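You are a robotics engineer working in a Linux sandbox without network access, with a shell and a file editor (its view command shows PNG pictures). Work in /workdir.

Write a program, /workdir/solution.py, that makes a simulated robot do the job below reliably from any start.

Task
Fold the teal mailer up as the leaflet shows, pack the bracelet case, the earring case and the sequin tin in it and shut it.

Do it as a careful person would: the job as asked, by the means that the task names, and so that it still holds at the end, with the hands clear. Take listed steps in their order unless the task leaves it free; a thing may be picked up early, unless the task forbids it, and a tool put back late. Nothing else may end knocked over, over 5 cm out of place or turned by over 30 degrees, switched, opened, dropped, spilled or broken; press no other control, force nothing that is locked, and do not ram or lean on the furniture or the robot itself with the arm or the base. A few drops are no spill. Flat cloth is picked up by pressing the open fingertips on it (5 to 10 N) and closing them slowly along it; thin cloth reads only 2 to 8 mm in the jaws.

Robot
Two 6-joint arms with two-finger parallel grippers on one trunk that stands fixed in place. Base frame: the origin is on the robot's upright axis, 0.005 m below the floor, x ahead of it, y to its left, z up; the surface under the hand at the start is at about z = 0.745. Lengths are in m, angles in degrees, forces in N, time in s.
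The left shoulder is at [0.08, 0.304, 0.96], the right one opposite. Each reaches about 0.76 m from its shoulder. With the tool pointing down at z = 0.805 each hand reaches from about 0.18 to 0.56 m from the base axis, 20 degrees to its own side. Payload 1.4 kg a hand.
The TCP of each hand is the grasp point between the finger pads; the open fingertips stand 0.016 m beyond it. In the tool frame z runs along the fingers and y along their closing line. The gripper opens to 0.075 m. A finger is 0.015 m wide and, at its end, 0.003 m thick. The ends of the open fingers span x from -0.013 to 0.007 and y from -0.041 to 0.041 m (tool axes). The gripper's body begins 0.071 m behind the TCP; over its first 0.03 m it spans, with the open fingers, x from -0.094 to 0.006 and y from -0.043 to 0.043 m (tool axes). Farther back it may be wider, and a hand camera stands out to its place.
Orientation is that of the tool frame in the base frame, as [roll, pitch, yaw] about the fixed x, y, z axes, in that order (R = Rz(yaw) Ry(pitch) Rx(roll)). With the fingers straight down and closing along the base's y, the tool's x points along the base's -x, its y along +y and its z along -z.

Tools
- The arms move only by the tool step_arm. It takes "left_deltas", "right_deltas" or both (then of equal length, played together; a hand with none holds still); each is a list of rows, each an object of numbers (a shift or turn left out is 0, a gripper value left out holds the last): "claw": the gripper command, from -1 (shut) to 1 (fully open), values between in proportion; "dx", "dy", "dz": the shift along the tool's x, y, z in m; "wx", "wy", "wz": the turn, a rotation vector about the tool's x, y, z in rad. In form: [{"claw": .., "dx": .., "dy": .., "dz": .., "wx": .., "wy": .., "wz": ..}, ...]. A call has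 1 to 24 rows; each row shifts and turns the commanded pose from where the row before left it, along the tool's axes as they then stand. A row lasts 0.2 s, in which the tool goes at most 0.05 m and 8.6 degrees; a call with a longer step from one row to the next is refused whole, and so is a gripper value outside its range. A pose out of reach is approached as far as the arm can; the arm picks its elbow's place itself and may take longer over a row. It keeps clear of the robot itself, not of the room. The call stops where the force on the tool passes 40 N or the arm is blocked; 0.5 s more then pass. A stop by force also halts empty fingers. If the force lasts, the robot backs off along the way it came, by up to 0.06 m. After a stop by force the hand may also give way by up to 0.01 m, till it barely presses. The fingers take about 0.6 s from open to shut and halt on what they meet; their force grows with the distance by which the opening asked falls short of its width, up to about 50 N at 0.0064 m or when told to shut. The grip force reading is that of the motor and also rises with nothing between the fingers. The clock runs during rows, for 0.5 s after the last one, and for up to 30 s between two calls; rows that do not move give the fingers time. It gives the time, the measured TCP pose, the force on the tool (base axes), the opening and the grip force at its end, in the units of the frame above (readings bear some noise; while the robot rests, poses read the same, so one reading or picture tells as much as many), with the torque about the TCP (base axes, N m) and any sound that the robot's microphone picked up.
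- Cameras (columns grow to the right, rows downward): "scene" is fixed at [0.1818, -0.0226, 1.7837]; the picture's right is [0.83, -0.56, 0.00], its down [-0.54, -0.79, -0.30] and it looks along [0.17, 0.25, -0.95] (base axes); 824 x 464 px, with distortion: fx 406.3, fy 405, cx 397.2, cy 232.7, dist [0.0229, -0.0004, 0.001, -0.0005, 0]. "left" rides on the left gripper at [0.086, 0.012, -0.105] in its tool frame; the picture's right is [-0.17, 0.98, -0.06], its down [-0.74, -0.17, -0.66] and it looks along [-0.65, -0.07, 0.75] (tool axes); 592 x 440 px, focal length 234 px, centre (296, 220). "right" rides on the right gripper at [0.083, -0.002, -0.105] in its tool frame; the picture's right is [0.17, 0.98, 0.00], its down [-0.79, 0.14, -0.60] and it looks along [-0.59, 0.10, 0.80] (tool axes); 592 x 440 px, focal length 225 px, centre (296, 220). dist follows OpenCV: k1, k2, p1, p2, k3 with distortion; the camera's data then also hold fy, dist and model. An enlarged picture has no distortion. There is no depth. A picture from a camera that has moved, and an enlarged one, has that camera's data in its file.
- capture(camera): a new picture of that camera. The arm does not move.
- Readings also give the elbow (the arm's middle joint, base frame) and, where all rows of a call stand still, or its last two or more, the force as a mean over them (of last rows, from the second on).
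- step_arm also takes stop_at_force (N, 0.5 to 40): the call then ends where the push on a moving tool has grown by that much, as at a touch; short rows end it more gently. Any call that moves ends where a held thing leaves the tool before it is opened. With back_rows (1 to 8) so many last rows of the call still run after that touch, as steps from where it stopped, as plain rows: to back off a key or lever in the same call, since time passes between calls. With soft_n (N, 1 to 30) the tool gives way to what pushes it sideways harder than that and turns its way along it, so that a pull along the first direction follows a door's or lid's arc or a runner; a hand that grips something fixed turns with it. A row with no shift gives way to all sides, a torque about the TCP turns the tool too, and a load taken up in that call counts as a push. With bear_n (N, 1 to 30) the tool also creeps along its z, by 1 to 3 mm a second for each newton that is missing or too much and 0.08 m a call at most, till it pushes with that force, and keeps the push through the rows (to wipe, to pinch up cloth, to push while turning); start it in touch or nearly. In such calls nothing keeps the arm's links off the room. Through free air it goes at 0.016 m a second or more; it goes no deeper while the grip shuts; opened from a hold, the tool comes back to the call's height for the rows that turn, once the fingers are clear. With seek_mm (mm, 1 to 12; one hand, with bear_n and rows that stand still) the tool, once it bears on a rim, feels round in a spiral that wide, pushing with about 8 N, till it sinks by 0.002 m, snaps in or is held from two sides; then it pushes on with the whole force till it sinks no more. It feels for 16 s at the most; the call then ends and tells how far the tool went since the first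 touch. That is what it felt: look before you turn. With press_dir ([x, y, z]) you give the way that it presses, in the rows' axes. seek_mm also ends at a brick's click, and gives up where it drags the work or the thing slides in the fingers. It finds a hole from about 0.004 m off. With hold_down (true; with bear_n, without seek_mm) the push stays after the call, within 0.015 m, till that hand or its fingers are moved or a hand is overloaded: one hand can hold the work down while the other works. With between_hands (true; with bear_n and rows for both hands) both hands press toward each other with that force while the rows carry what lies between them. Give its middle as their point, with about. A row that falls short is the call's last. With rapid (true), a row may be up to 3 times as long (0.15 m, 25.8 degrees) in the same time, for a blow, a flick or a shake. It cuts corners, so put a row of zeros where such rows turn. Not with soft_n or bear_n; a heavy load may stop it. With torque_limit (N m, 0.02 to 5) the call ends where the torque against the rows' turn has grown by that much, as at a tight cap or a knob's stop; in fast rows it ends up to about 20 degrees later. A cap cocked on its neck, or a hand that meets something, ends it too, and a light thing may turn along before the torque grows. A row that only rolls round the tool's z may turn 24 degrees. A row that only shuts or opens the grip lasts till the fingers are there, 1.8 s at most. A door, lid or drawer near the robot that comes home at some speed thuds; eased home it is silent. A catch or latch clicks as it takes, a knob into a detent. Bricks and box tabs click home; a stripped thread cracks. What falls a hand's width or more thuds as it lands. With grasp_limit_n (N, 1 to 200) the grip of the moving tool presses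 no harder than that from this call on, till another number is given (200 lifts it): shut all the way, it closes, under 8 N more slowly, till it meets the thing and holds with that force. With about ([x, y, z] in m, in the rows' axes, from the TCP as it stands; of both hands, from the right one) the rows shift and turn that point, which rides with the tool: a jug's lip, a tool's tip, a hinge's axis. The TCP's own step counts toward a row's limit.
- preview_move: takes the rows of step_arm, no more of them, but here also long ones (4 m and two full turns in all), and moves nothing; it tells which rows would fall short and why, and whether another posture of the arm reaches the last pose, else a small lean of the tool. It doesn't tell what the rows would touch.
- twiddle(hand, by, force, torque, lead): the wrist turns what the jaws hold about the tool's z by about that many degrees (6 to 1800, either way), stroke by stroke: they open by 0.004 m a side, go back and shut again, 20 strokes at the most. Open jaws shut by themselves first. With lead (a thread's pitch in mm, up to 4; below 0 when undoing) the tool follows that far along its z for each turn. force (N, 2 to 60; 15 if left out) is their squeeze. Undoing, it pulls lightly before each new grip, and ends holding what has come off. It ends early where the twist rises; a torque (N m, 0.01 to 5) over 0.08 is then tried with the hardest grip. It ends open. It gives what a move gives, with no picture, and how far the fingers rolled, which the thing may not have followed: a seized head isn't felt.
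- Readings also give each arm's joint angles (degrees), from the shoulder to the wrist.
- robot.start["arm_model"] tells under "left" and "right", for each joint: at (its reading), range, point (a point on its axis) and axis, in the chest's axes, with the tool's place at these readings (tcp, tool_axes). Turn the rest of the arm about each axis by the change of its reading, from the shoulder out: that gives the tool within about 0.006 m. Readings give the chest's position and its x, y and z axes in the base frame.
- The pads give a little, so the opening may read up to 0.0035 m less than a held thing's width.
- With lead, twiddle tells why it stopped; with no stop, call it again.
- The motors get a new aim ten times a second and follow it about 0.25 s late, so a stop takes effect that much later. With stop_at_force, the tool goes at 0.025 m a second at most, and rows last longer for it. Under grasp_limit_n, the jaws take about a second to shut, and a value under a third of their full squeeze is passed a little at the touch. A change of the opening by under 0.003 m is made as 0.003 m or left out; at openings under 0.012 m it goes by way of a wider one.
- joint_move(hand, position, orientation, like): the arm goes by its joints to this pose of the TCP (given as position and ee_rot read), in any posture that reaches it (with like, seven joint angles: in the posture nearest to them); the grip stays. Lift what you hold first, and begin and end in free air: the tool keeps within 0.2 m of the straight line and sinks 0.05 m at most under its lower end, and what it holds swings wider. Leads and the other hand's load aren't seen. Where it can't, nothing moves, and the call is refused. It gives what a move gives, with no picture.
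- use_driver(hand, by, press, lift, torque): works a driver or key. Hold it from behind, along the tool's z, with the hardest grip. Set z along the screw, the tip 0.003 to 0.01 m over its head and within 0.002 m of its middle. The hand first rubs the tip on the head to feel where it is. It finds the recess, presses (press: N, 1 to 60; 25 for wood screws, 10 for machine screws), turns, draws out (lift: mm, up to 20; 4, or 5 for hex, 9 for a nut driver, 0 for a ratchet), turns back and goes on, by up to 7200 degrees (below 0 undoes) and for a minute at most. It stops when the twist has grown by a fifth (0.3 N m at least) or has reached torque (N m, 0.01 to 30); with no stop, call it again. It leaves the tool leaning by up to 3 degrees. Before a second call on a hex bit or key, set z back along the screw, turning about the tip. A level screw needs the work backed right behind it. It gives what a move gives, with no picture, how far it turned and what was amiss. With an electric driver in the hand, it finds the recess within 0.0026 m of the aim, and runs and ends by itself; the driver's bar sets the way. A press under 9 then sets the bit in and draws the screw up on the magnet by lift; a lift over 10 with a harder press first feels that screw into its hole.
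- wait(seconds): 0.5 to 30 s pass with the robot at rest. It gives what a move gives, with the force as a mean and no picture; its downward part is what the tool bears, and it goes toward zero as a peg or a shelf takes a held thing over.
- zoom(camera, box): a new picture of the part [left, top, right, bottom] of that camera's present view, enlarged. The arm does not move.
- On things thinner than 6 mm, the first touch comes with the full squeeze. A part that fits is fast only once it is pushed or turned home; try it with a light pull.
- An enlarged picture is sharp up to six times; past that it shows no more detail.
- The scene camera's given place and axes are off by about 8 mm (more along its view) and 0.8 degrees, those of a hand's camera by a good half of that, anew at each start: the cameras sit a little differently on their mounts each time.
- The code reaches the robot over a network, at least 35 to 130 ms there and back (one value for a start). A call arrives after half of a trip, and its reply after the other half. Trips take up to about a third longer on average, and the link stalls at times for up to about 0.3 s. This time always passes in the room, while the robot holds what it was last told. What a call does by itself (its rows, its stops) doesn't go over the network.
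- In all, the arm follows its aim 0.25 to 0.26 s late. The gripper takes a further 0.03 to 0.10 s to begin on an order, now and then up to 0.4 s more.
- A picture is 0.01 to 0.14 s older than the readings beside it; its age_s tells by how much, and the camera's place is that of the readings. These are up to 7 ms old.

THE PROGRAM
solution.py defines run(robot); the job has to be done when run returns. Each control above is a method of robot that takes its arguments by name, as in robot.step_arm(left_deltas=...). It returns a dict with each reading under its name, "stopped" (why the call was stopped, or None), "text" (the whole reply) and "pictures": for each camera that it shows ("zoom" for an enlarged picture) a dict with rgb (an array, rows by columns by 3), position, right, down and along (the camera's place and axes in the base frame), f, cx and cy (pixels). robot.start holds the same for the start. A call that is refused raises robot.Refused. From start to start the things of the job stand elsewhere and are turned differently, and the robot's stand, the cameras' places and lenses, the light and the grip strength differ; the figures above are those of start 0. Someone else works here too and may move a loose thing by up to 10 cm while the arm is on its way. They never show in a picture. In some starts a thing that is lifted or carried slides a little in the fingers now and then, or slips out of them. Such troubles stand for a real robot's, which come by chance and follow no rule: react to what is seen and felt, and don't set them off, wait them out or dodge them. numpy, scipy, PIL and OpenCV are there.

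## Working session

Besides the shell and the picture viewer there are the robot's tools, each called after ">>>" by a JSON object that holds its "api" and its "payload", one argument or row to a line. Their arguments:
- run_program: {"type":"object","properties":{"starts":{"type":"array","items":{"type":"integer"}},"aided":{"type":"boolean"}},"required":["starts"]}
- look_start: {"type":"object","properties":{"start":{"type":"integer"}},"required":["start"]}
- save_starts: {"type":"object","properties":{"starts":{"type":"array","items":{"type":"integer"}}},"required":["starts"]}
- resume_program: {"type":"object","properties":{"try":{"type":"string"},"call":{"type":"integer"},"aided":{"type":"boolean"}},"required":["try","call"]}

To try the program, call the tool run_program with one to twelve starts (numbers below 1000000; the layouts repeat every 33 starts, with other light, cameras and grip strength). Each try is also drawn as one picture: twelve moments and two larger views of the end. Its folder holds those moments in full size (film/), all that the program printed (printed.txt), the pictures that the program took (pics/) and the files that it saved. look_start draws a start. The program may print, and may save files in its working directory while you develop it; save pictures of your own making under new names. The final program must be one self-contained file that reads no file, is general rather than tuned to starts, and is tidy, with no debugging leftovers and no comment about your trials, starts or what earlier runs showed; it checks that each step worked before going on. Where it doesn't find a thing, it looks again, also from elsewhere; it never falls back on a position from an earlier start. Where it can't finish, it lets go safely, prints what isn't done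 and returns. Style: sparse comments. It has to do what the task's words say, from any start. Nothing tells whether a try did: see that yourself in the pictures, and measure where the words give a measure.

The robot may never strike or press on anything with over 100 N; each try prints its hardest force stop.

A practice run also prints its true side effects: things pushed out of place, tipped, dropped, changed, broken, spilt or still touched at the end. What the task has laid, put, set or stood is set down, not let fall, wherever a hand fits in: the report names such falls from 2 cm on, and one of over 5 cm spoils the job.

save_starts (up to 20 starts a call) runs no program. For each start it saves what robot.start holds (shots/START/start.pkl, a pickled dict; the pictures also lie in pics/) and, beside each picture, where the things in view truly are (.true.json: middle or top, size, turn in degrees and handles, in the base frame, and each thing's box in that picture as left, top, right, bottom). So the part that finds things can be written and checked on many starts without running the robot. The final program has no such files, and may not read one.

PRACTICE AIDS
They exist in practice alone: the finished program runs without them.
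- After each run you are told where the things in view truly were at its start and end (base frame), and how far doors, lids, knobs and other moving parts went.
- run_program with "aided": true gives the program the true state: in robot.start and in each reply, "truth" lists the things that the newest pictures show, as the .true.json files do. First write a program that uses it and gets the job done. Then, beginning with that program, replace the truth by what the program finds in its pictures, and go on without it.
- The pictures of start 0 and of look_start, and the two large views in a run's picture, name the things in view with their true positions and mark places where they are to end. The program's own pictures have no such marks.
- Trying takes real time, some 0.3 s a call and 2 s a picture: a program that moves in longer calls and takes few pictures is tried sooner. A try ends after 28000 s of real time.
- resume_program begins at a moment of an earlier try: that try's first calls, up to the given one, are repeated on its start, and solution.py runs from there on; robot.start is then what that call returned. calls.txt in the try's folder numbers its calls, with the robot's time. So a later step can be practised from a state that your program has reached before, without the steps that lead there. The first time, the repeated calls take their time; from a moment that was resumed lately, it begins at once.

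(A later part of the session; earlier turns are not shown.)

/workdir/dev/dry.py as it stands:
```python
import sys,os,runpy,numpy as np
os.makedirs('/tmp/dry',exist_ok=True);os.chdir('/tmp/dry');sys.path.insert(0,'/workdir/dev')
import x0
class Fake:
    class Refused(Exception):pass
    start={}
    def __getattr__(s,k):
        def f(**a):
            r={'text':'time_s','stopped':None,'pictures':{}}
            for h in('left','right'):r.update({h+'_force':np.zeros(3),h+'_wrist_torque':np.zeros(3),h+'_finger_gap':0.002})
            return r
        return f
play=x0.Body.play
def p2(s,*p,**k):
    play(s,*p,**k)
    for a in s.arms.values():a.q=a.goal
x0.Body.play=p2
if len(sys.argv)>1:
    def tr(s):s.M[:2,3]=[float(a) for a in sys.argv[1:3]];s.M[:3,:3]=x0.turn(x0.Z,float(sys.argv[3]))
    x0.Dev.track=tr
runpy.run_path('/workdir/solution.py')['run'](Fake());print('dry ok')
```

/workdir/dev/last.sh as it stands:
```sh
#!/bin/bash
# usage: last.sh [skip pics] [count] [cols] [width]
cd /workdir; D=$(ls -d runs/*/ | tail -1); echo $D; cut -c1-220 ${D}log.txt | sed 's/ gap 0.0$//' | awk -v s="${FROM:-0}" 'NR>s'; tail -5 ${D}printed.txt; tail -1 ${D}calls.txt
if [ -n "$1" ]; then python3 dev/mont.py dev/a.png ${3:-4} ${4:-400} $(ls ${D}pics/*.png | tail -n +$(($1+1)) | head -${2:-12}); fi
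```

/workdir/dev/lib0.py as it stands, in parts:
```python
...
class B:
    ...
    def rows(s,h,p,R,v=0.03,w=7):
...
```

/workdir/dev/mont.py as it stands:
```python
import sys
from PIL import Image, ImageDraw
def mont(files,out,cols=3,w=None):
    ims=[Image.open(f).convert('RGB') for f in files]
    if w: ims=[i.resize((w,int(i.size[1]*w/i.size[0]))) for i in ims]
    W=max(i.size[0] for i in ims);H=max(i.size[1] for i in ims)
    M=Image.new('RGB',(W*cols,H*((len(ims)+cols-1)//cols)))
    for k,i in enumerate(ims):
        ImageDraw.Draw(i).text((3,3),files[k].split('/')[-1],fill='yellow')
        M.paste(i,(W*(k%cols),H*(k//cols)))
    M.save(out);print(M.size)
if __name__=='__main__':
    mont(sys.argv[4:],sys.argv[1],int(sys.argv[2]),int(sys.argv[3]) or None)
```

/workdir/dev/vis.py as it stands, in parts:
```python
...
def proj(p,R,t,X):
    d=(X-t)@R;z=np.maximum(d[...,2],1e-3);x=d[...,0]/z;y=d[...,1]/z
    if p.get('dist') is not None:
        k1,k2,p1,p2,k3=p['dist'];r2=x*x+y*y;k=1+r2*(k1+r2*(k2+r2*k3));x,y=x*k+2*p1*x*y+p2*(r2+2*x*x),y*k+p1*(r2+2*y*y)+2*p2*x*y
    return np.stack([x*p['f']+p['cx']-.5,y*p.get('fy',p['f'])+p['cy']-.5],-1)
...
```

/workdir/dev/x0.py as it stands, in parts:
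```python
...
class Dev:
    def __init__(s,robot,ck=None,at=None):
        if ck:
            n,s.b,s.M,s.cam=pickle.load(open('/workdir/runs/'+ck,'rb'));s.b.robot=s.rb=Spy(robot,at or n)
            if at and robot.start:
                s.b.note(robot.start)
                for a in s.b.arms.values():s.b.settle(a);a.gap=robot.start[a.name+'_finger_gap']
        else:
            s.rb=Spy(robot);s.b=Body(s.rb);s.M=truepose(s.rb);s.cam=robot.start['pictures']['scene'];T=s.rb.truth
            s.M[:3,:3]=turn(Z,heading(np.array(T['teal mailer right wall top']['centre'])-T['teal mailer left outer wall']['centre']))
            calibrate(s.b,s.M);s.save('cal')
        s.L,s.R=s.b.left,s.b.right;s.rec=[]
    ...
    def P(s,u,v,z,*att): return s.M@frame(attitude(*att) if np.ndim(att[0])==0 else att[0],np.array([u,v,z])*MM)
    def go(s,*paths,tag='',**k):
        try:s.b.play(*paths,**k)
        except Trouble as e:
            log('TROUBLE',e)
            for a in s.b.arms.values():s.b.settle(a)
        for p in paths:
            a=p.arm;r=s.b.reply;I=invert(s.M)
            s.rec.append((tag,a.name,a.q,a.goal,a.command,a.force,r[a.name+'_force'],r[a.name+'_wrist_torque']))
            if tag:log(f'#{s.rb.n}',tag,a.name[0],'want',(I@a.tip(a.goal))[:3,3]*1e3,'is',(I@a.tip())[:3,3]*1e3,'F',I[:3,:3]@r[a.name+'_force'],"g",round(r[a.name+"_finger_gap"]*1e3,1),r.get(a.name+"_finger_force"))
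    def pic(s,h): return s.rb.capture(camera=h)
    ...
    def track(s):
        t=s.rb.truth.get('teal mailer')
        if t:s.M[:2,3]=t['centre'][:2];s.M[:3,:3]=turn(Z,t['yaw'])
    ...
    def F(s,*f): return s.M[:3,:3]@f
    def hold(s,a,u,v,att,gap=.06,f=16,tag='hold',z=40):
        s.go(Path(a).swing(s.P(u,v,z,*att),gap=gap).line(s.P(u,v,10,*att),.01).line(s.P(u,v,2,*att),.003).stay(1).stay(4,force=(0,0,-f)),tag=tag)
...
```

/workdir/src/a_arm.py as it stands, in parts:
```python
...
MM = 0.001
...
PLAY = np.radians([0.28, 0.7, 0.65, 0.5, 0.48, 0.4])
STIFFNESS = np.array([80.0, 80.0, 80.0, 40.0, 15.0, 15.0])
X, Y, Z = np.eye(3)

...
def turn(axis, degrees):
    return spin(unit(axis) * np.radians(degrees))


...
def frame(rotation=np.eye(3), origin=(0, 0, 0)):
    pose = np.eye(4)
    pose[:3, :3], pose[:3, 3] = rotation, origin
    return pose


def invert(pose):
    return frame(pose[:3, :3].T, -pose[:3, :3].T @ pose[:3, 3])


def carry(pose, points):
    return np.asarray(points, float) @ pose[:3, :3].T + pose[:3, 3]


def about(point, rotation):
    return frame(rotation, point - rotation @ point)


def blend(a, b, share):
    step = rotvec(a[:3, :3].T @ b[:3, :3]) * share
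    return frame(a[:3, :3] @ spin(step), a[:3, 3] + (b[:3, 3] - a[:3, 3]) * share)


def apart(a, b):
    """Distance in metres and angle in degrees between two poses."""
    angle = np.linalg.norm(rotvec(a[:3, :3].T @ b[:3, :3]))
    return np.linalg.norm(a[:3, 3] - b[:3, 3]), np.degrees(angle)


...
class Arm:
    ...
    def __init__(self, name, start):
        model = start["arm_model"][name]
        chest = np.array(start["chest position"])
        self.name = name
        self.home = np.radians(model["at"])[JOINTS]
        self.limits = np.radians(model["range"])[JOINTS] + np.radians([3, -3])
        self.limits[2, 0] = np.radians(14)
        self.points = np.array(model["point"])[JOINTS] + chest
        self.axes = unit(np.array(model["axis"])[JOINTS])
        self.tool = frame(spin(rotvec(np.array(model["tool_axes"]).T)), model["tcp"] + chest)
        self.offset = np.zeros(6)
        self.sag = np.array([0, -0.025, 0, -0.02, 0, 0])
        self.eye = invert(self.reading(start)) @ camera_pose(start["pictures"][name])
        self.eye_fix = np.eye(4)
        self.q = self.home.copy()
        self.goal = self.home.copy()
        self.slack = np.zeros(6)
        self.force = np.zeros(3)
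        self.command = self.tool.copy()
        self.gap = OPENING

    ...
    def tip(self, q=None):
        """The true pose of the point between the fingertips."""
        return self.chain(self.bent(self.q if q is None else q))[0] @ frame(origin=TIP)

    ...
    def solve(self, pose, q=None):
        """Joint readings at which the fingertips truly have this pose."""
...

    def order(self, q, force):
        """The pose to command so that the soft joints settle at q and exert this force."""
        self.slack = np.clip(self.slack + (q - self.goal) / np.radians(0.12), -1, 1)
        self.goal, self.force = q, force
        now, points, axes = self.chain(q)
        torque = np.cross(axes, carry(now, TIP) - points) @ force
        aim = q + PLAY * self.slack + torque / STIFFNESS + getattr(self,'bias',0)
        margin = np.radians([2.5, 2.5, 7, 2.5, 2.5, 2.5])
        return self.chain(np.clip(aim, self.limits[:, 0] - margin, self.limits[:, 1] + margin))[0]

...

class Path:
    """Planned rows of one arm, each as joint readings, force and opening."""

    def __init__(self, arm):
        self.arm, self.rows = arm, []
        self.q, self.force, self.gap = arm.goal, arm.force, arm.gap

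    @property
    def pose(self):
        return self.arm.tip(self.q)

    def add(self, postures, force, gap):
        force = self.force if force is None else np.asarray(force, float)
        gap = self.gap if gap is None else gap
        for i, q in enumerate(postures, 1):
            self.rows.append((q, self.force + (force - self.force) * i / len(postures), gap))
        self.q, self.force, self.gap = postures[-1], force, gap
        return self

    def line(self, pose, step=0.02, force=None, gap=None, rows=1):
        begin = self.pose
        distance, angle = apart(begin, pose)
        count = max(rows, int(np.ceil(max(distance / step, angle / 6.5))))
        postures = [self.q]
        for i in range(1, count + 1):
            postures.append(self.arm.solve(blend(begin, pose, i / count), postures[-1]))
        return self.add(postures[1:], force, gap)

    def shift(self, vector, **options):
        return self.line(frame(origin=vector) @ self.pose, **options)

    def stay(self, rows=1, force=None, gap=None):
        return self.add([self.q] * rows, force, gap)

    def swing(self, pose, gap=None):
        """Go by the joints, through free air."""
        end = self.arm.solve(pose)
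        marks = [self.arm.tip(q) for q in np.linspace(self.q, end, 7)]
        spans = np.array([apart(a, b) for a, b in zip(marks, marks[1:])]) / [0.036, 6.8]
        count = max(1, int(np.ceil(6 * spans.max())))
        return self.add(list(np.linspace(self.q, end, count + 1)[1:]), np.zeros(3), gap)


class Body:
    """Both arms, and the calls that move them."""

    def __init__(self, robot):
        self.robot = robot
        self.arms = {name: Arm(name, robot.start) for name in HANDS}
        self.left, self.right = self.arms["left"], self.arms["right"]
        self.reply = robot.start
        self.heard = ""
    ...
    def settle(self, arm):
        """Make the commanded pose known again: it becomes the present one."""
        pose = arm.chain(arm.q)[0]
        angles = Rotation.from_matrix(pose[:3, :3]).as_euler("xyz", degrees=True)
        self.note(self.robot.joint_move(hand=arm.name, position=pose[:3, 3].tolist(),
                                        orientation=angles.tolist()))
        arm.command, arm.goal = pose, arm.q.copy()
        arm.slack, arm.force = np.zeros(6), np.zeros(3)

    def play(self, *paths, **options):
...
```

View /workdir/dev/a.png

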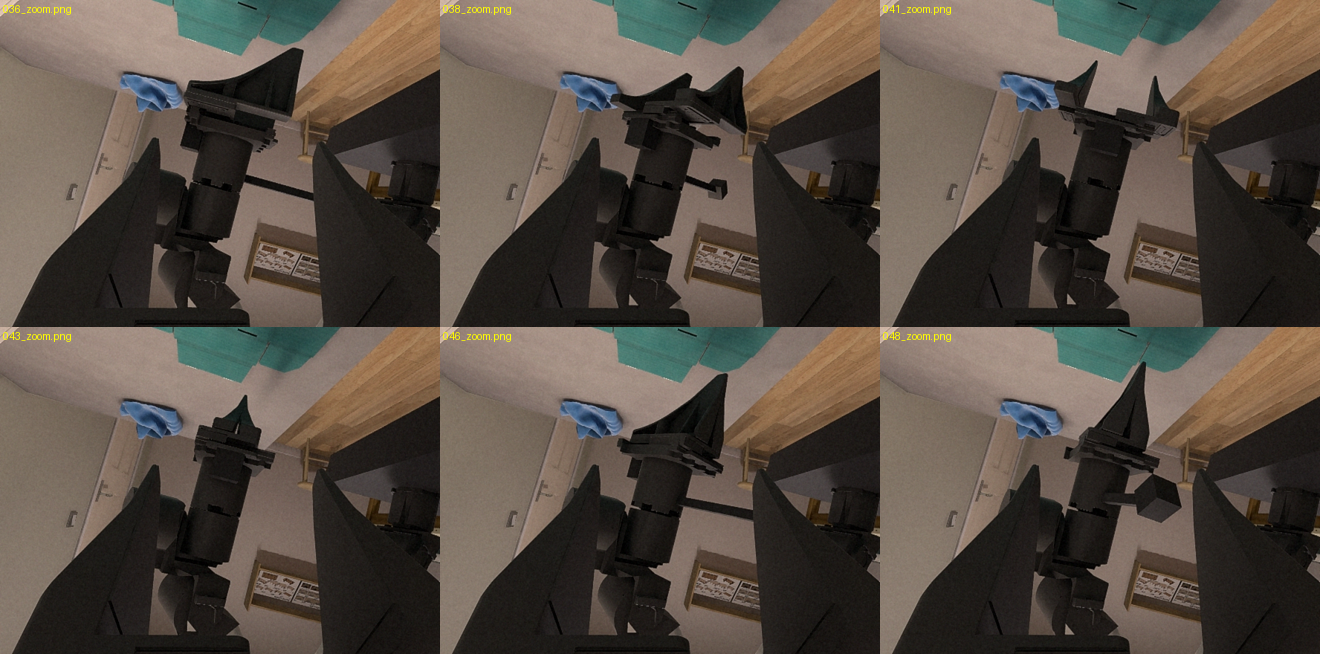

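```bash
cd /workdir && cat > dev/an8.py <<'E'
import sys;sys.path.insert(0,'/workdir/dev')
exec(open('/workdir/src/a_arm.py').read())
import pickle,vis
obs=pickle.load(open('runs/027_start12/grip.pkl','rb'));out=[]
for k,ax,off in((0,0,-.04),(2,1,-.05),(3,1,-.05),(5,1,.0)):
    p,C,T,(pts,axes),gap=obs[k]
    a=np.arange(-120,120,.6);z=np.arange(-270,15,.6)
    P=np.zeros((len(z),len(a),3));P[...,ax]=a[None]*1e-3;P[...,2]=z[:,None]*1e-3;P[...,1-ax]=off
    xy=vis.proj(p,C[:3,:3],C[:3,3],carry(T,P)).astype('f4')
    im=cv2.remap((255*(p['rgb'][...,::-1]/255.)**.5).astype('u1'),xy[...,0],xy[...,1],cv2.INTER_LINEAR).copy()
    for g in range(-260,121,20):
        for h in range(-100,101,20):cv2.circle(im,(int((h+120)/.6),int((g+270)/.6)),1,(0,0,255) if h==0 or g%100==0 else (0,255,255),-1)
    out.append(im)
    if k==0:print((carry(invert(T),pts)*1e3).round(),(axes@T[:3,:3]).round(2))
cv2.imwrite('dev/a.png',np.hstack(out))
E
python3 dev/an8.py
```

```text
[[ 255.  141.  -98.]
 [ 237.  132. -139.]
 [ 153.   92. -386.]
 [ -43.   -0. -256.]
 [ -79.  -17. -182.]
 [ -43.    0. -147.]] [[-0.01 -0.    1.  ]
 [-0.43  0.9  -0.  ]
 [-0.43  0.9  -0.  ]
 [-0.43  0.9  -0.  ]
 [-0.9  -0.43  0.  ]
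 [-0.   -0.   -1.  ]]
```

View /workdir/dev/a.png

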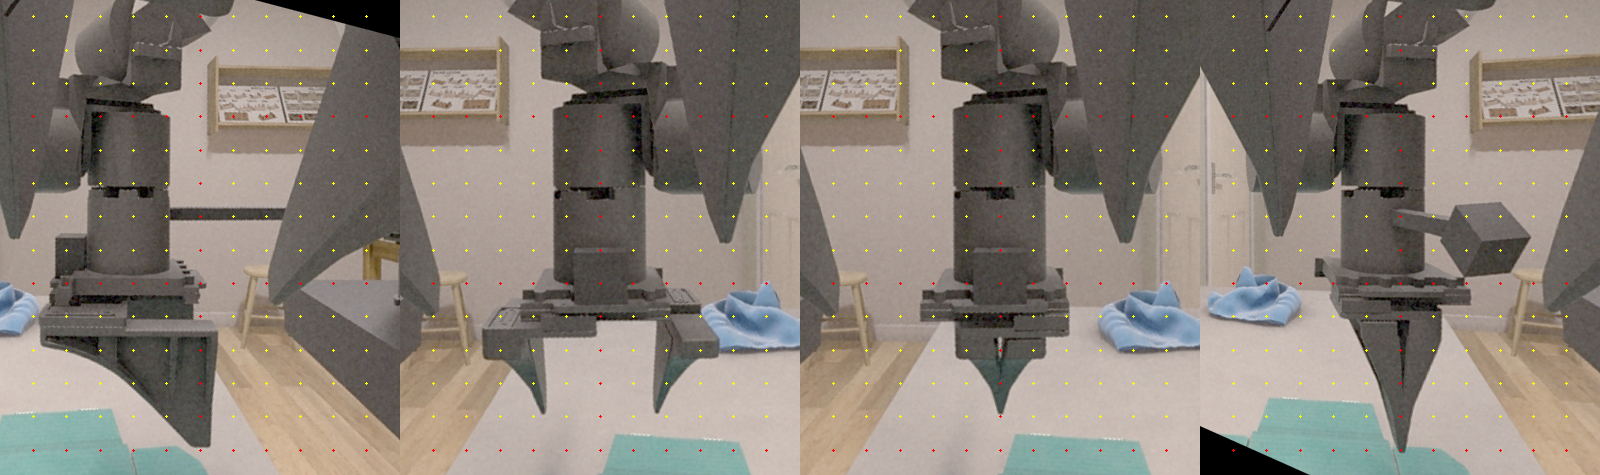

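```bash
cd /workdir
python3 - <<'E'
s=open('/workdir/src/a_arm.py').read()
s=s.replace("[80.0, 80.0, 80.0, 40.0, 15.0, 15.0]","[80.0, 80.0, 85.0, 14.0, 11.0, 11.0]")
s=s.replace("""        self.force = np.zeros(3)
        self.command""","""        self.load = np.zeros(9)
        self.command""")
s=s.replace('''    def order(self, q, force):
        """The pose to command so that the soft joints settle at q and exert this force."""''','''    def order(self, q, load):
        """The pose to command so that the soft joints settle at q.

        The load is the force to exert, followed by a learnt lead for each joint.
        """''')
s=s.replace("self.goal, self.force = q, force","self.goal, self.load = q, load")
s=s.replace("- points) @ force","- points) @ load[:3]").replace("getattr(self,'bias',0)","load[3:]")
a=s.index("class Path:");b=s.index("class Body:")
s=s[:a]+'''class Path:
    """Planned rows of one arm, each as joint readings, load and opening."""

    def __init__(self, arm):
        self.arm, self.rows = arm, []
        self.q, self.load, self.gap = arm.goal, arm.load, arm.gap

    @property
    def pose(self):
        return self.arm.tip(self.q)

    def add(self, postures, force=None, gap=None, relax=False):
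        load = np.zeros(9) if relax else self.load.copy()
        if force is not None:
            load[:3] = force
        gap = self.gap if gap is None else gap
        for i, q in enumerate(postures, 1):
            self.rows.append((q, self.load + (load - self.load) * i / len(postures), gap))
        self.q, self.load, self.gap = postures[-1], load, gap
        return self

    def line(self, pose, step=0.02, rows=1, **options):
        begin = self.pose
        distance, angle = apart(begin, pose)
        count = max(rows, int(np.ceil(max(distance / step, angle / 6.5))))
        postures = [self.q]
        for i in range(1, count + 1):
            postures.append(self.arm.solve(blend(begin, pose, i / count), postures[-1]))
        return self.add(postures[1:], **options)

    def shift(self, vector, *spacing, **options):
        return self.line(frame(origin=vector) @ self.pose, *spacing, **options)

    def stay(self, rows=1, **options):
        return self.add([self.q] * rows, **options)

    def swing(self, pose, gap=None):
        """Go by the joints, through free air."""
        end = self.arm.solve(pose)
        marks = [self.arm.tip(q) for q in np.linspace(self.q, end, 7)]
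        spans = np.array([apart(a, b) for a, b in zip(marks, marks[1:])]) / [0.036, 6.8]
        count = max(1, int(np.ceil(6 * spans.max())))
        return self.add(list(np.linspace(self.q, end, count + 1)[1:]), gap=gap, relax=True)


'''+s[b:]
s=s.replace("arm.slack, arm.force = np.zeros(6), np.zeros(3)","arm.slack, arm.load = np.zeros(6), np.zeros(9)")
s+='''
    def steer(self, *paths, within=3 * MM, tries=2, **options):
        """Play the paths, then lead each joint by what it lags behind."""
        arms = [path.arm for path in paths]
        for _ in range(tries):
            self.play(*paths, **options)
            for arm in arms:
                lead = np.clip(arm.load[3:] + 0.8 * (arm.goal - arm.q), -LEAD, LEAD)
                arm.load = np.r_[arm.load[:3], lead]
            miss = max(apart(arm.tip(), arm.tip(arm.goal))[0] for arm in arms)
            if miss < within:
                break
            paths = [Path(arm).stay() for arm in arms]
        return miss
'''
s=s.replace("X, Y, Z = np.eye(3)","LEAD = np.radians([6, 6, 6, 14, 14, 8])\nX, Y, Z = np.eye(3)")
open('/workdir/src/a_arm.py','w').write(s)
E
cat > src/b_model.py <<'E'


# ------------------------------------------------------------------ mailer
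# Its axes: u to its right, v toward the lid, z up; the origin lies in the middle of the floor's card.

HALF_CARD = 1.3


def mirrored(half):
    return half + [(-u, v) for u, v in reversed(half)]


def cut_panels():
    """Each panel of the blank: its parent, its hinge's place and outward way, and its outline in mm."""
    panels = {
        "floor": (None, 0, X, mirrored([(98.2, -61.5), (98.2, 61.5)])),
        "front": ("floor", 61.5, -Y, mirrored([(4, -114.8), (9, -119.5), (10.3, -124.5), (95.3, -124.5),
                                               (95.3, -61.5)])),
        "back": ("floor", 61.5, Y, mirrored([(95.3, 61.5), (95.3, 124.5)])),
        "lid": ("back", 124.5, Y, mirrored([(87.3, 124.5), (87.3, 243.9)])),
        "tuck": ("lid", 243.9, Y, mirrored([(82.5, 243.9), (82.5, 276), (81.3, 284), (77, 291.5),
                                            (69, 297.7), (59, 300)])),
    }
    ear = [(95.3, 65), (149, 65), (153, 69), (153, 107), (128.5, 120.5), (95.3, 122.5)]
    wing = [(87.3, 127), (96, 128.5), (105, 133), (113, 139), (123, 149.5), (141, 177.5), (141, 218),
            (87.3, 236.5)]
    for side, sign in (("left", -1), ("right", 1)):
        for name, parent, place, outline in (
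                ("front ear", "front", 95.3, [(u, -v) for u, v in reversed(ear)]),
                ("back ear", "back", 95.3, ear),
                ("wing", "lid", 87.3, wing),
                ("outer", "floor", 98.2, [(98.2, -62.8), (161.2, -62.8), (161.2, 62.8), (98.2, 62.8)]),
                ("top", side + " outer", 161.2, [(161.2, -59), (168, -59), (168, 59), (161.2, 59)]),
                ("inner", side + " top", 168, [(168, -58.7), (230, -56), (230, 56), (168, 58.7)])):
            panels[f"{side} {name}"] = (parent, place, sign * X, [(sign * u, v) for u, v in outline][::sign])
    return panels


PANELS = cut_panels()


def fold(angles):
    """The pose of each panel in the mailer's axes, in mm, for these hinge angles."""
    poses = {}
    for name, (parent, place, outward, _) in PANELS.items():
        hinge = about(place * outward, turn(np.cross(outward, Z), angles.get(name, 0.0)))
        poses[name] = poses[parent] @ hinge if parent else np.eye(4)
    return poses
E
cat > dev/clear.py <<'E'
# offline clearance model (mm, tip frame)
import numpy as np,cv2
def _loft(secs):
    E=[]
    for s in secs:E+=list(zip(s,np.roll(s,1,0)))
    for a,b in zip(secs,secs[1:]):E+=list(zip(a,b))
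    return E
def _rect(x0,x1,y0,y1,h):return np.array([[x0,y0,-h],[x1,y0,-h],[x1,y1,-h],[x0,y1,-h]],float)
def gedges(gap):
    g=gap*500;E=[]
    for s in(1,-1):E+=_loft([_rect(a,b,s*g,s*(g+t),h) for h,a,b,t in((0,-5,6,3),(20,-19,7,7),(40,-40,8,16),(55,-68,8,26),(62,-95,8,28),(80,-95,8,28))])
    E+=_loft([_rect(-92,4,-44,44,h) for h in(80,105)])+_loft([_rect(-92,4,-g,g,70)])
    t=np.arange(10)*np.pi/5
    E+=_loft([np.c_[-44+r*np.cos(t),r*np.sin(t),-h+0*t] for h,r in((105,30),(150,30),(160,45),(260,50))])
    E+=_loft([_rect(78,118,-15,25,h) for h in(112,150)])+[(np.array([-14,0,-135.]),np.array([80,5,-135.]))]
    return E
_c={}
def gpoints(gap):
    k=round(gap*500)
    if k not in _c:_c[k]=np.vstack([np.linspace(a,b,int(np.linalg.norm(b-a)/4)+2) for a,b in gedges(k/500)])
    return _c[k]
def polydist(P,poly):
    a=np.array(poly,float);b=np.roll(a,-1,0);d=b-a;r=P[:,None,:2]-a
    t=np.clip((r*d).sum(-1)/(d*d).sum(-1),0,1);e=np.linalg.norm(r-t[...,None]*d,axis=-1).min(1)
    with np.errstate(all='ignore'):ins=(((a[:,1]>P[:,1:2])!=(b[:,1]>P[:,1:2]))&(r[...,0]<d[:,0]*r[...,1]/d[:,1])).sum(1)%2
    return np.hypot(e*(1-ins),P[:,2])
def report(hands,poses,PANELS,limit=8,skip=14):
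    """hands: [(name,T in mailer mm,gap)]"""
    o=[];W=[]
    for n,T,gap in hands:
        G=gpoints(gap);P=G@T[:3,:3].T+T[:3,3];W.append(P);k=G[:,2]<-skip;P=P[k];G=G[k]
        if P[:,2].min()<limit-3:o.append(f'{n}-table {P[:,2].min():.0f}@h{-G[P[:,2].argmin(),2]:.0f}')
        for name,Q in poses.items():
            d=polydist((P-Q[:3,3])@Q[:3,:3],PANELS[name][3]);e=d-np.minimum(limit,-G[:,2]*.12)
            if e.min()<0:i=e.argmin();o.append(f'{n}-{name} {d[i]:.0f}@h{-G[i,2]:.0f}x{G[i,0]:.0f}')
    if len(W)>1:
        from scipy.spatial import cKDTree
        d=cKDTree(W[0]).query(W[1])[0].min()
        if d<20:o.append(f'hands {d:.0f}')
    return ' '.join(o)
def draw(hands,poses,PANELS,S=.75):
    out=[]
    for A,c in(([[1,0,0],[0,-1,0]],(210,170)),([[1,0,0],[0,0,-1]],(210,280)),([[0,1,0],[0,0,-1]],(210,280))):
        im=np.full((300,420,3),255,'u1');f=lambda P:(P@np.array(A).T*S+c).astype(int)
        for name,Q in poses.items():cv2.polylines(im,[f(np.c_[PANELS[name][3],np.zeros(len(PANELS[name][3]))]@Q[:3,:3].T+Q[:3,3])],1,(130,130,0),1,16)
        for (n,T,gap),col in zip(hands,((0,0,220),(40,40,40))):
            for e in gedges(gap):cv2.polylines(im,[f(np.array(e)@T[:3,:3].T+T[:3,3])],0,col,1,16)
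        out.append(im)
    return np.hstack(out)
E
python3 - <<'E'
s=open('/workdir/dev/x0.py').read()
s=s.replace("exec(open('/workdir/src/a_arm.py').read())","for _f in('a_arm','b_model'):exec(compile(open(f'/workdir/src/{_f}.py').read(),_f,'exec'))")
s=s.replace("            if at and robot.start:","            for a in s.b.arms.values():a.load=getattr(a,'load',np.zeros(9))\n            if at and robot.start:")
s=s.replace("a.command,a.force,","a.command,a.load,")
s=s.replace("""    def go(s,*paths,tag='',**k):
        try:s.b.play(*paths,**k)""","""    def steer(s,*paths,**k):s.go(*paths,how='steer',**k)
    def go(s,*paths,tag='',how='play',**k):
        try:getattr(s.b,how)(*paths,**k)""")
open('/workdir/dev/x0.py','w').write(s)
E
tail -3 runs/026_start22/calls.txt; tail -4 runs/026_start22/log.txt
cat > solution.py <<'E'
import sys;sys.path.insert(0,'/workdir/dev')
from x0 import *
def run(robot):
    d=Dev(robot,'010_start22/cal.pkl',AT);L,R,F=d.L,d.R,d.F
    d.pic('left');d.track()
    d.go(Path(L).shift(F(0,-.03,0)).shift([0,0,.09]),Path(R).shift([0,0,.03]))
    d.hold(R,80,25,(0,27,0),.06,24)
    def A(a,r=48):return d.P(-55,-61.5-r*np.cos(np.radians(a)),r*np.sin(np.radians(a)),180,-8,10)
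    d.go(Path(L).swing(d.P(-55,-45,90,180,-8,10),gap=0).line(A(108)));now=108
    for low in(75,55,35,15,8):
        for a in np.linspace(now,low,int((now-low)/12)+1)[1:]:d.steer(Path(L).line(A(a),rows=2))
        d.steer(Path(L).stay(),tag='low');d.pic('right');d.track()
        d.go(Path(L).line(A((low+108)/2),relax=True).line(A(108)));d.pic('right')
E
echo "AT=$(tail -1 runs/026_start22/calls.txt | cut -d' ' -f1)" >> solution.py; python3 dev/dry.py
```

```text
234 329.3 s capture
235 359.9 s wait
236 360.0 s capture
  #225 capture left TRUE [0.474, 0.226, 0.741] y-134.0 t0 F=82 Lfe=-9 Rfe=-9
[ 0.1  0.1 -0.3  0.8  0.8  0.9] 0.0
  #234 capture left TRUE [0.474, 0.226, 0.741] y-134.0 t0 F=82 Lfe=-9 Rfe=-9
  #236 capture left TRUE [0.474, 0.226, 0.741] y-134.0 t0 F=82 Lfe=-9 Rfe=-9Traceback (most recent call last):
  File "/workdir/dev/dry.py", line 21, in <module>
    runpy.run_path('/workdir/solution.py')['run'](Fake());print('dry ok')
    ~~~~~~~~~~~~~~~~~~~~~~~~~~~~~~~~~~~~~~~~~~~~~^^^^^^^^
  File "/workdir/solution.py", line 6, in run
    d.go(Path(L).shift(F(0,-.03,0)).shift([0,0,.09]),Path(R).shift([0,0,.03]))
         ~~~~~~~~~~~~~~~~~~~~~~~~~~~~~~~~^^^^^^^^^^^
  File "a_arm", line 225, in shift
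  File "a_arm", line 221, in line
  File "a_arm", line 165, in solve
x0.OutOfReach: the left hand cannot reach [0.3 0.4 1. ]
```

>>> {"api": "resume_program", "payload": {
  "try": "026_start22",
  "call": 236,
  "aided": true
}}

```text
start 22: the program crashed; ended at 368 s after 5 calls; force stops 1, the hardest at 45 N; side effects: mailer is still touched; picture: runs/028_start22/film.png
truly, at the start (base frame, m): teal mailer middle [0.428, 0.252, 0.741], turned -101.0 degrees; bracelet case middle [0.55, -0.058, 0.757], turned 6.0 degrees; teal mailer inside top [0.432, 0.252, 0.743], turned -101.0 degrees; earring case middle [0.449, -0.055, 0.757], turned 164.0 degrees; sequin tin middle [0.362, -0.089, 0.757], turned 165.0 degrees; teal mailer right front ear middle [0.316, 0.149, 0.741], turned to -0.0 degrees (shut 90.0, open 0.0); teal mailer front wall middle [0.337, 0.269, 0.741], turned to 0.0 degrees (shut 90.0, open 0.0); teal mailer right outer wall middle [0.404, 0.125, 0.741], turned to 0.0 degrees (shut 90.0, open 0.0); teal mailer right wall top middle [0.398, 0.09, 0.741], turned to 0.0 degrees (shut 90.0, open 0.0); teal mailer right inner wall middle [0.392, 0.057, 0.741], turned to 0.0 degrees (shut 90.0, open 0.0); order board middle [0.484, -0.077, 0.744], turned -92.0 degrees; teal mailer right back ear middle [0.496, 0.115, 0.741], turned to 0.0 degrees (shut 90.0, open 0.0); teal mailer back wall middle [0.52, 0.235, 0.741], turned to -0.0 degrees (shut 90.0, open 0.0); teal mailer left front ear middle [0.36, 0.39, 0.741], turned to -0.0 degrees (shut 90.0, open 0.0); teal mailer left outer wall middle [0.452, 0.38, 0.741], turned to 0.0 degrees (shut 90.0, open 0.0); teal mailer left wall top middle [0.458, 0.415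, 0.741], turned to 0.0 degrees (shut 90.0, open 0.0)
truly, at the end (base frame, m): teal mailer middle [0.475, 0.227, 0.741], turned -134.0 degrees; bracelet case middle [0.55, -0.058, 0.757], turned 6.0 degrees; teal mailer inside top [0.478, 0.224, 0.743], turned -134.0 degrees; earring case middle [0.449, -0.055, 0.757], turned 164.0 degrees; sequin tin middle [0.362, -0.089, 0.757], turned 165.0 degrees; teal mailer right outer wall middle [0.385, 0.133, 0.741], turned to 0.0 degrees (shut 90.0, open 0.0); teal mailer right back ear middle [0.457, 0.075, 0.741], turned to 0.4 degrees (shut 90.0, open 0.0); teal mailer right wall top middle [0.361, 0.107, 0.741], turned to -0.0 degrees (shut 90.0, open 0.0); teal mailer right front ear middle [0.34, 0.187, 0.771], turned to -9.2 degrees (shut 90.0, open 0.0); teal mailer right inner wall middle [0.337, 0.082, 0.741], turned to 0.0 degrees (shut 90.0, open 0.0); teal mailer back wall middle [0.542, 0.162, 0.741], turned to -0.0 degrees (shut 90.0, open 0.0); teal mailer front wall middle [0.427, 0.272, 0.772], turned to 82.2 degrees (shut 90.0, open 0.0); teal mailer right lid wing middle [0.533, 0.019, 0.741], turned to 0.3 degrees (shut 90.0, open 0.0); teal mailer lid middle [0.608, 0.099, 0.741], turned to 0.0 degrees (shut 90.0, open 0.0); teal mailer left front ear middle [0.508, 0.363, 0.771], turned to -9.2 degrees (shut 90.0, open 0.0); teal mailer left outer wall middle [0.564, 0.321, 0.741], turned to 0.1 degrees (shut 90.0, open 0.0)
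truly, parts that move: teal mailer right front ear turns from 90 (shut) to 0 (open) degrees: -0 at the start, -25.3 to -0 on the way, -9.2 at the end; teal mailer front wall turns from 90 (shut) to 0 (open) degrees: 0 at the start, 0 to 144.9 on the way, 82.2 at the end; teal mailer right outer wall turns from 90 (shut) to 0 (open) degrees: 0 at the start, 0 to 0.4 on the way, 0 at the end; teal mailer right wall top turns from 90 (shut) to 0 (open) degrees: 0 at the start, 0 to 0 on the way, -0 at the end; teal mailer right inner wall turns from 90 (shut) to 0 (open) degrees: 0 at the start, 0 to 0 on the way, 0 at the end; teal mailer right back ear turns from 90 (shut) to 0 (open) degrees: 0 at the start, 0 to 0.4 on the way, 0.4 at the end; teal mailer back wall turns from 90 (shut) to 0 (open) degrees: -0 at the start, -0 to -0 on the way, -0 at the end; teal mailer left front ear turns from 90 (shut) to 0 (open) degrees: -0 at the start, -25.3 to 5.7 on the way, -9.2 at the end
Traceback (most recent call last):
  File "solution.py", line 9, in run
    d.go(Path(L).swing(d.P(-55,-45,90,180,-8,10),gap=0).line(A(108)));now=108
         ~~~~~~~~~~~~~^^^^^^^^^^^^^^^^^^^^^^^^^^^^^^^^^
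  File "a_arm", line 232, in swing
  File "a_arm", line 165, in solve
x0.OutOfReach: the left hand cannot reach [0.5 0.3 0.8]
```

```bash
cd /workdir && dev/last.sh
```

```text
runs/028_start22/
  #239 capture left TRUE [0.474, 0.226, 0.741] y-134.0 t0 F=82 Lfe=-9 Rfe=-9
#241 hold r want [80. 25.  2.] is [86.7 23.1 -2.6] F [ 5.5  1.2 26.3] g 60.0 0.2
    d.go(Path(L).swing(d.P(-55,-45,90,180,-8,10),gap=0).line(A(108)));now=108
         ~~~~~~~~~~~~~^^^^^^^^^^^^^^^^^^^^^^^^^^^^^^^^^
  File "a_arm", line 232, in swing
  File "a_arm", line 165, in solve
x0.OutOfReach: the left hand cannot reach [0.5 0.3 0.8]
241 368.1 s step_arm
```

```bash
cd /workdir && sed -i 's/180,-8,10)/200,4,-4)/g; s/^    d.go(Path(L).shift(F(0,-.03/    if robot.start:d.go(Path(L).shift(F(0,-.03/' solution.py && python3 dev/dry.py .474 .226 -134 2>&1 | tail -3
```

```text
dry ok
```

>>> {"api": "resume_program", "payload": {
  "try": "026_start22",
  "call": 236,
  "aided": true
}}

```text
start 22: the program ran to its end; ended at 430 s after 75 calls; force stops 0; side effects: mailer is still touched; picture: runs/029_start22/film.png
truly, at the start (base frame, m): teal mailer middle [0.428, 0.252, 0.741], turned -101.0 degrees; bracelet case middle [0.55, -0.058, 0.757], turned 6.0 degrees; teal mailer inside top [0.432, 0.252, 0.743], turned -101.0 degrees; earring case middle [0.449, -0.055, 0.757], turned 164.0 degrees; sequin tin middle [0.362, -0.089, 0.757], turned 165.0 degrees; teal mailer right front ear middle [0.316, 0.149, 0.741], turned to -0.0 degrees (shut 90.0, open 0.0); teal mailer front wall middle [0.337, 0.269, 0.741], turned to 0.0 degrees (shut 90.0, open 0.0); teal mailer right outer wall middle [0.404, 0.125, 0.741], turned to 0.0 degrees (shut 90.0, open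 0.0); teal mailer right wall top middle [0.398, 0.09, 0.741], turned to 0.0 degrees (shut 90.0, open 0.0); teal mailer right inner wall middle [0.392, 0.057, 0.741], turned to 0.0 degrees (shut 90.0, open 0.0); order board middle [0.484, -0.077, 0.744], turned -92.0 degrees; teal mailer right back ear middle [0.496, 0.115, 0.741], turned to 0.0 degrees (shut 90.0, open 0.0); teal mailer back wall middle [0.52, 0.235, 0.741], turned to -0.0 degrees (shut 90.0, open 0.0); teal mailer left front ear middle [0.36, 0.39, 0.741], turned to -0.0 degrees (shut 90.0, open 0.0); teal mailer left outer wall middle [0.452, 0.38, 0.741], turned to 0.0 degrees (shut 90.0, open 0.0); teal mailer left wall top middle [0.458, 0.415, 0.741], turned to 0.0 degrees (shut 90.0, open 0.0)
truly, at the end (base frame, m): teal mailer middle [0.475, 0.227, 0.741], turned -134.0 degrees; bracelet case middle [0.55, -0.058, 0.757], turned 6.0 degrees; teal mailer inside top [0.478, 0.224, 0.743], turned -134.0 degrees; earring case middle [0.449, -0.055, 0.757], turned 164.0 degrees; sequin tin middle [0.362, -0.089, 0.757], turned 165.0 degrees; teal mailer right outer wall middle [0.385, 0.133, 0.741], turned to 0.0 degrees (shut 90.0, open 0.0); teal mailer right back ear middle [0.457, 0.075, 0.741], turned to 0.4 degrees (shut 90.0, open 0.0); teal mailer right wall top middle [0.361, 0.108, 0.741], turned to -0.0 degrees (shut 90.0, open 0.0); teal mailer front wall middle [0.411, 0.288, 0.758], turned to 31.3 degrees (shut 90.0, open 0.0); teal mailer left front ear middle [0.496, 0.376, 0.756], turned to -2.6 degrees (shut 90.0, open 0.0); teal mailer left outer wall middle [0.565, 0.321, 0.741], turned to 0.0 degrees (shut 90.0, open 0.0); teal mailer back wall middle [0.542, 0.163, 0.741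], turned to 0.0 degrees (shut 90.0, open 0.0); teal mailer right inner wall middle [0.338, 0.083, 0.741], turned to -0.0 degrees (shut 90.0, open 0.0); teal mailer right front ear middle [0.327, 0.199, 0.756], turned to -2.6 degrees (shut 90.0, open 0.0); teal mailer left wall top middle [0.589, 0.347, 0.741], turned to 1.0 degrees (shut 90.0, open 0.0); teal mailer left inner wall middle [0.611, 0.37, 0.751], turned to 16.4 degrees (shut 90.0, open 0.0)
truly, parts that move: teal mailer right front ear turns from 90 (shut) to 0 (open) degrees: -0 at the start, -9.2 to -0 on the way, -2.6 at the end; teal mailer front wall turns from 90 (shut) to 0 (open) degrees: 0 at the start, 0 to 82.2 on the way, 31.3 at the end; teal mailer right outer wall turns from 90 (shut) to 0 (open) degrees: 0 at the start, 0 to 0 on the way, 0 at the end; teal mailer right wall top turns from 90 (shut) to 0 (open) degrees: 0 at the start, 0 to 0 on the way, -0 at the end; teal mailer right inner wall turns from 90 (shut) to 0 (open) degrees: 0 at the start, 0 to 0 on the way, -0 at the end; teal mailer right back ear turns from 90 (shut) to 0 (open) degrees: 0 at the start, 0 to 0.4 on the way, 0.4 at the end; teal mailer back wall turns from 90 (shut) to 0 (open) degrees: -0 at the start, -0 to -0 on the way, 0 at the end; teal mailer left front ear turns from 90 (shut) to 0 (open) degrees: -0 at the start, -9.2 to -0 on the way, -2.6 at the end
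```

```bash
cd /workdir && dev/last.sh
```

```text
runs/029_start22/
  #239 capture left TRUE [0.474, 0.226, 0.741] y-134.0 t0 F=82 Lfe=-9 Rfe=-9
#241 hold r want [80. 25.  2.] is [86.7 23.1 -2.6] F [ 4.8 -0.4 26.4] g 60.0 0.0
#248 low l want [-55.  -73.9  46.4] is [-52.2 -79.2  41.5] F [ 1.8 -0.8  0. ] g 0.0 45.3
  #249 capture right TRUE [0.475, 0.227, 0.741] y-134.0 t0 F=58 Lfe=-7 Lt=1 Rfe=-7
  #251 capture right TRUE [0.475, 0.227, 0.741] y-134.0 t0 F=66 Lfe=-7 Li=16 Lt=1 Rfe=-7
#259 low l want [-55.  -89.   39.3] is [-55.  -88.8  38.8] F [-1.4  4.3 -1.4] g 0.0 45.2
  #260 capture right TRUE [0.475, 0.227, 0.741] y-134.0 t0 F=49 Lfe=-5 Lt=1 Rfe=-5
  #262 capture right TRUE [0.475, 0.227, 0.741] y-134.0 t0 F=66 Lfe=-6 Li=16 Lt=1 Rfe=-6
#273 low l want [ -55.  -100.8   27.5] is [ -57.1 -101.6   26.7] F [-0.6  0.5  2.8] g 0.0 45.1
  #274 capture right TRUE [0.475, 0.227, 0.741] y-134.0 t0 F=30 Lfe=-2 Lt=1 Rfe=-2
  #276 capture right TRUE [0.475, 0.227, 0.741] y-134.0 t0 F=56 Lfe=-6 Li=16 Lt=1 Rfe=-6
#289 low l want [ -55.  -107.9   12.5] is [ -56.4 -108.2   11.6] F [-0.2  3.2  1.5] g 0.0 45.2
  #290 capture right TRUE [0.475, 0.227, 0.741] y-134.0 t0 F=10 Lfe=-1 Lt=1 Rfe=-1
  #292 capture right TRUE [0.475, 0.227, 0.741] y-134.0 t0 F=38 Lfe=-3 Li=16 Lt=1 Rfe=-3
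#308 low l want [ -55.  -109.1    6.7] is [ -56.  -108.1    6.9] F [-0.   1.6  2.9] g 0.0 45.7
  #309 capture right TRUE [0.475, 0.227, 0.741] y-134.0 t0 F=5 Lt=1
  #311 capture right TRUE [0.475, 0.227, 0.741] y-134.0 t0 F=31 Lfe=-3 Li=16 Lt=1 Rfe=-3
311 429.5 s capture
```

```bash
cd /workdir
for r in 023 024 025; do cat runs/${r}*/solution.py | tail -n +4; grep TRUE runs/${r}*/log.txt | cut -c1-100 | sed 's/.*t0//' | tr '\n' ';'; echo; done; grep -v TRUE runs/025*/log.txt | head -20 | cut -c1-150
```

```text
    d=Dev(robot,'010_start22/cal.pkl',60);L,R=d.L,d.R
    F=lambda *f:d.M[:3,:3]@f
    if robot.start:d.go(Path(L).shift([0,0,.05],gap=.06),grasp_limit_n=200);d.pic('left');d.track()
    n=np.array([0,1.,0]);h=np.array([-40,-61.5,0.]);cam=180;name='front wall'
    def PB(s,z,lean,gap):
        T=d.P(*(h+s*n+z*Z),cam,*(lean*n[:2]));y=T[:3,1]*np.sign(T[:3,1]@F(*n));T[:3,3]-=y*gap/2;return T
    d.go(Path(L).swing(PB(7,50,-2.5,.075),gap=.075).line(PB(7,8,-2.5,.075),.01))
    for k in range(5):
        th=np.radians(d.angle(name));g=.063*np.cos(th)+.005;go=min(.075,g+.012)
        d.go(Path(L).line(PB(8,8,0,go),.01,gap=go).line(PB(8,2,0,go),.003).stay(1).stay(3,force=F(0,0,-14)),grasp_limit_n=200)
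        d.go(Path(L).line(PB(7,2,0,g),rows=3,gap=g).stay(2,gap=g-.012),tag='pinch',grasp_limit_n=7);d.pic('left')
        if th>.8:break
        d.go(Path(L).line(PB(7,2,28,g),rows=7),tag='roll');d.pic('left')
        d.go(Path(L).line(PB(7,2,15,g),rows=5),tag='back');d.pic('left')
        d.go(Path(L).line(PB(7,2,15,go),rows=2,gap=go).line(PB(8,8,0,go),rows=5,force=F(0,0,0)),grasp_limit_n=200);d.pic('left');d.track()
    for g in(.03,.02,.01,.005):
        d.go(Path(L).line(PB(4,2,0,g),rows=2,gap=g),tag='shut',grasp_limit_n=15);d.scene((0,-50,30),.12)
    for a in(0,15,30):
        d.go(Path(L).line(PB(2,8,a,.004),rows=3,gap=0,force=F(0,0,0)),tag='lean');d.scene((0,-50,30),.12)
    d.go(Path(L).line(PB(2,8,5,.004),rows=6));d.scene((0,-50,30),.12)
    d.go(Path(L).line(PB(20,40,0,.075),rows=6,gap=.075).line(PB(20,90,0,.075)),grasp_limit_n=200);d.pic('left')
    d.rb.wait(seconds=30);d.pic('left')
 F=12 Lfe=6 Li=16; F=12 Lfe=6 Li=16; F=11 Lfe=6 Li=16; F=11 Lfe=6 Li=16; F=11 Lfe=6 Li=16; F=11 Lfe=6 Li=16; F=38 Lfe=6 Li=16; F=25 Lfe=6 Li=16; F=16 Lfe=6 Li=16; F=16 Lfe=6 Li=16; F=37 Lfe=6 Li=16; F=23 Lfe=6 Li=16; F=12 Lfe=6 Li=16; F=12 Lfe=6 Li=16; F=36 Lfe=6 Li=16; F=23 Lfe=6 Li=16; F=15 Lfe=6 Li=16; F=16 Lfe=6 Li=16; F=42 Lfe=6 Li=16; F=29 Lfe=6 Li=16; F=17 Lfe=6 Li=16; F=18 Lfe=6 Li=16; F=22 Lfe=6 Li=16; F=22 Lfe=6 Li=16; F=23 Lfe=6 Li=16; F=26 Lfe=6 Li=16; F=40 Lfe=6 Li=16; F=54 Lfe=6 Li=16; F=31 Lfe=6 Li=16; F=24 Lfe=6 Li=16; F=24 Lfe=6 Li=16;
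    d=Dev(robot,'010_start22/cal.pkl',129);L,R,F=d.L,d.R,d.F
    d.pic('left');d.track()
    d.hold(L,0,0,(180,0,-8),.07,6,z=60)
    d.go(Path(L).shift([-.085,0,0],step=.008),tag='drag')
    d.go(Path(L).stay(3,force=(0,0,0)).shift([0,0,.06]));d.pic('left');d.track()
    att=(180,-5,-22);U=-55;g=.04
    P=lambda v,z:d.finger(U,v,z,att,g,Y)
    d.go(Path(L).swing(P(-135,60),gap=g))
    d.hold(R,80,25,(0,27,0),.06)
    d.go(Path(L).line(P(-135,7),.01).line(P(-112,7),.005),tag='under');d.pic('left')
    for a in(35,50,70):
        d.go(Path(L).line(P(-61.5-46*np.cos(np.radians(a)),46*np.sin(np.radians(a))-5),.005),tag='arc');d.pic('left')
    g=0;att=(180,-12,-22);U=-75
    for v,z in((-62,38),(-42,35),(-25,22),(-20,8)):
        d.go(Path(L).line(P(-70,38),.008).line(P(v,z),.008,gap=.075 if z>36 else None),tag='push') if 0 else None
        g=.06
        d.go(Path(L).line(P(-70,38),.008,gap=g).line(P(min(v,-45),36),.008).line(P(v,z),.008),tag='push');d.pic('left')
        d.go(Path(L).line(P(-62,38),.006).line(P(-90,30),.008).line(P(-120,15),.01));d.pic('left');d.track()
    d.rb.wait(seconds=30);d.pic('left')
 F=24 Lfe=6 Li=16; F=24 Lfe=6; F=23 Lfe=6; F=32 Lfe=6; F=38 Lfe=6; F=42 Lfe=6; F=42 Lfe=6; F=24 Lfe=6; F=30 Lfe=6 Li=16; F=24 Lfe=6;
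    d=Dev(robot,'010_start22/cal.pkl',135);L,R,F=d.L,d.R,d.F
    d.pic('left');d.track()
    U=-55;g=.06
    P=lambda v,z,ly=-22:d.finger(U,v,z,(180,-8,ly),g,Y)
    d.go(Path(L).swing(P(-135,60),gap=g))
    d.hold(R,80,25,(0,27,0),.06,22)
    d.go(Path(L).line(P(-135,7),.01).line(P(-111,7),.005),tag='under');d.pic('left')
    def A(a):
        r=np.radians(a)
        if a<68:return P(-61.5-58*np.cos(r)+7,58*np.sin(r)-17)
        return P(-61.5-44*np.cos(r),44*np.sin(r))
    now=25
    for top in(70,95,120,145,170):
        p=Path(L)
        for a in np.arange(now,top+1,5):p.line(A(a))
        d.go(p,tag='arc %d'%top);d.pic('left')
        p=Path(L);now=top//10*5-5
        for a in np.arange(top,now-1,-10):p.line(A(a))
        d.go(p);d.pic('left');d.track()
    d.go(Path(L).line(P(-125,30)));d.pic('left')
    d.rb.wait(seconds=30);d.pic('left')
 F=24 Lfe=6; F=24 Lfe=6; F=47 Lfe=6; F=24 Lfe=6; F=48 Lfe=6; F=32 Lfe=6; F=41 Lfe=6; F=37 Lfe=6; F=24 Lfe=6; F=34 Lfe=6; F=16 Lfe=6; F=39 Lfe=6;
#141 hold r want [80. 25.  2.] is [81.9 21.  -0.6] F [ 5.  -2.1 26.3] g 60.0 0.0
#142 under l want [-55.8 -83.2  18.2] is [-55.4 -84.1  17.8] F [ 0.4 -3.7  1.9] g 60.0 0.0
#144 arc 70 l want [-55.8 -48.7  52.5] is [-55.7 -70.   41.8] F [-1.1 -2.2 -5.7] g 60.3 1.3
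#148 arc 95 l want [-55.8 -29.8  55. ] is [-55.3 -67.2  38. ] F [-0.8 -7.4  1.4] g 60.3 2.1
#152 arc 120 l want [-55.8 -11.7  49.3] is [-58.5 -67.3  29.3] F [-1.1 -9.8  3.9] g 60.6 3.3
#156 arc 145 l want [-55.8   2.3  36.4] is [-63.2 -66.4  13. ] F [ -3.4 -11.4   5. ] g 60.6 3.3
#160 arc 170 l want [-55.8   9.6  18.8] is [-66.9 -59.6   4.3] F [ -1.9 -13.9  10.2] g 60.9 4.5
```

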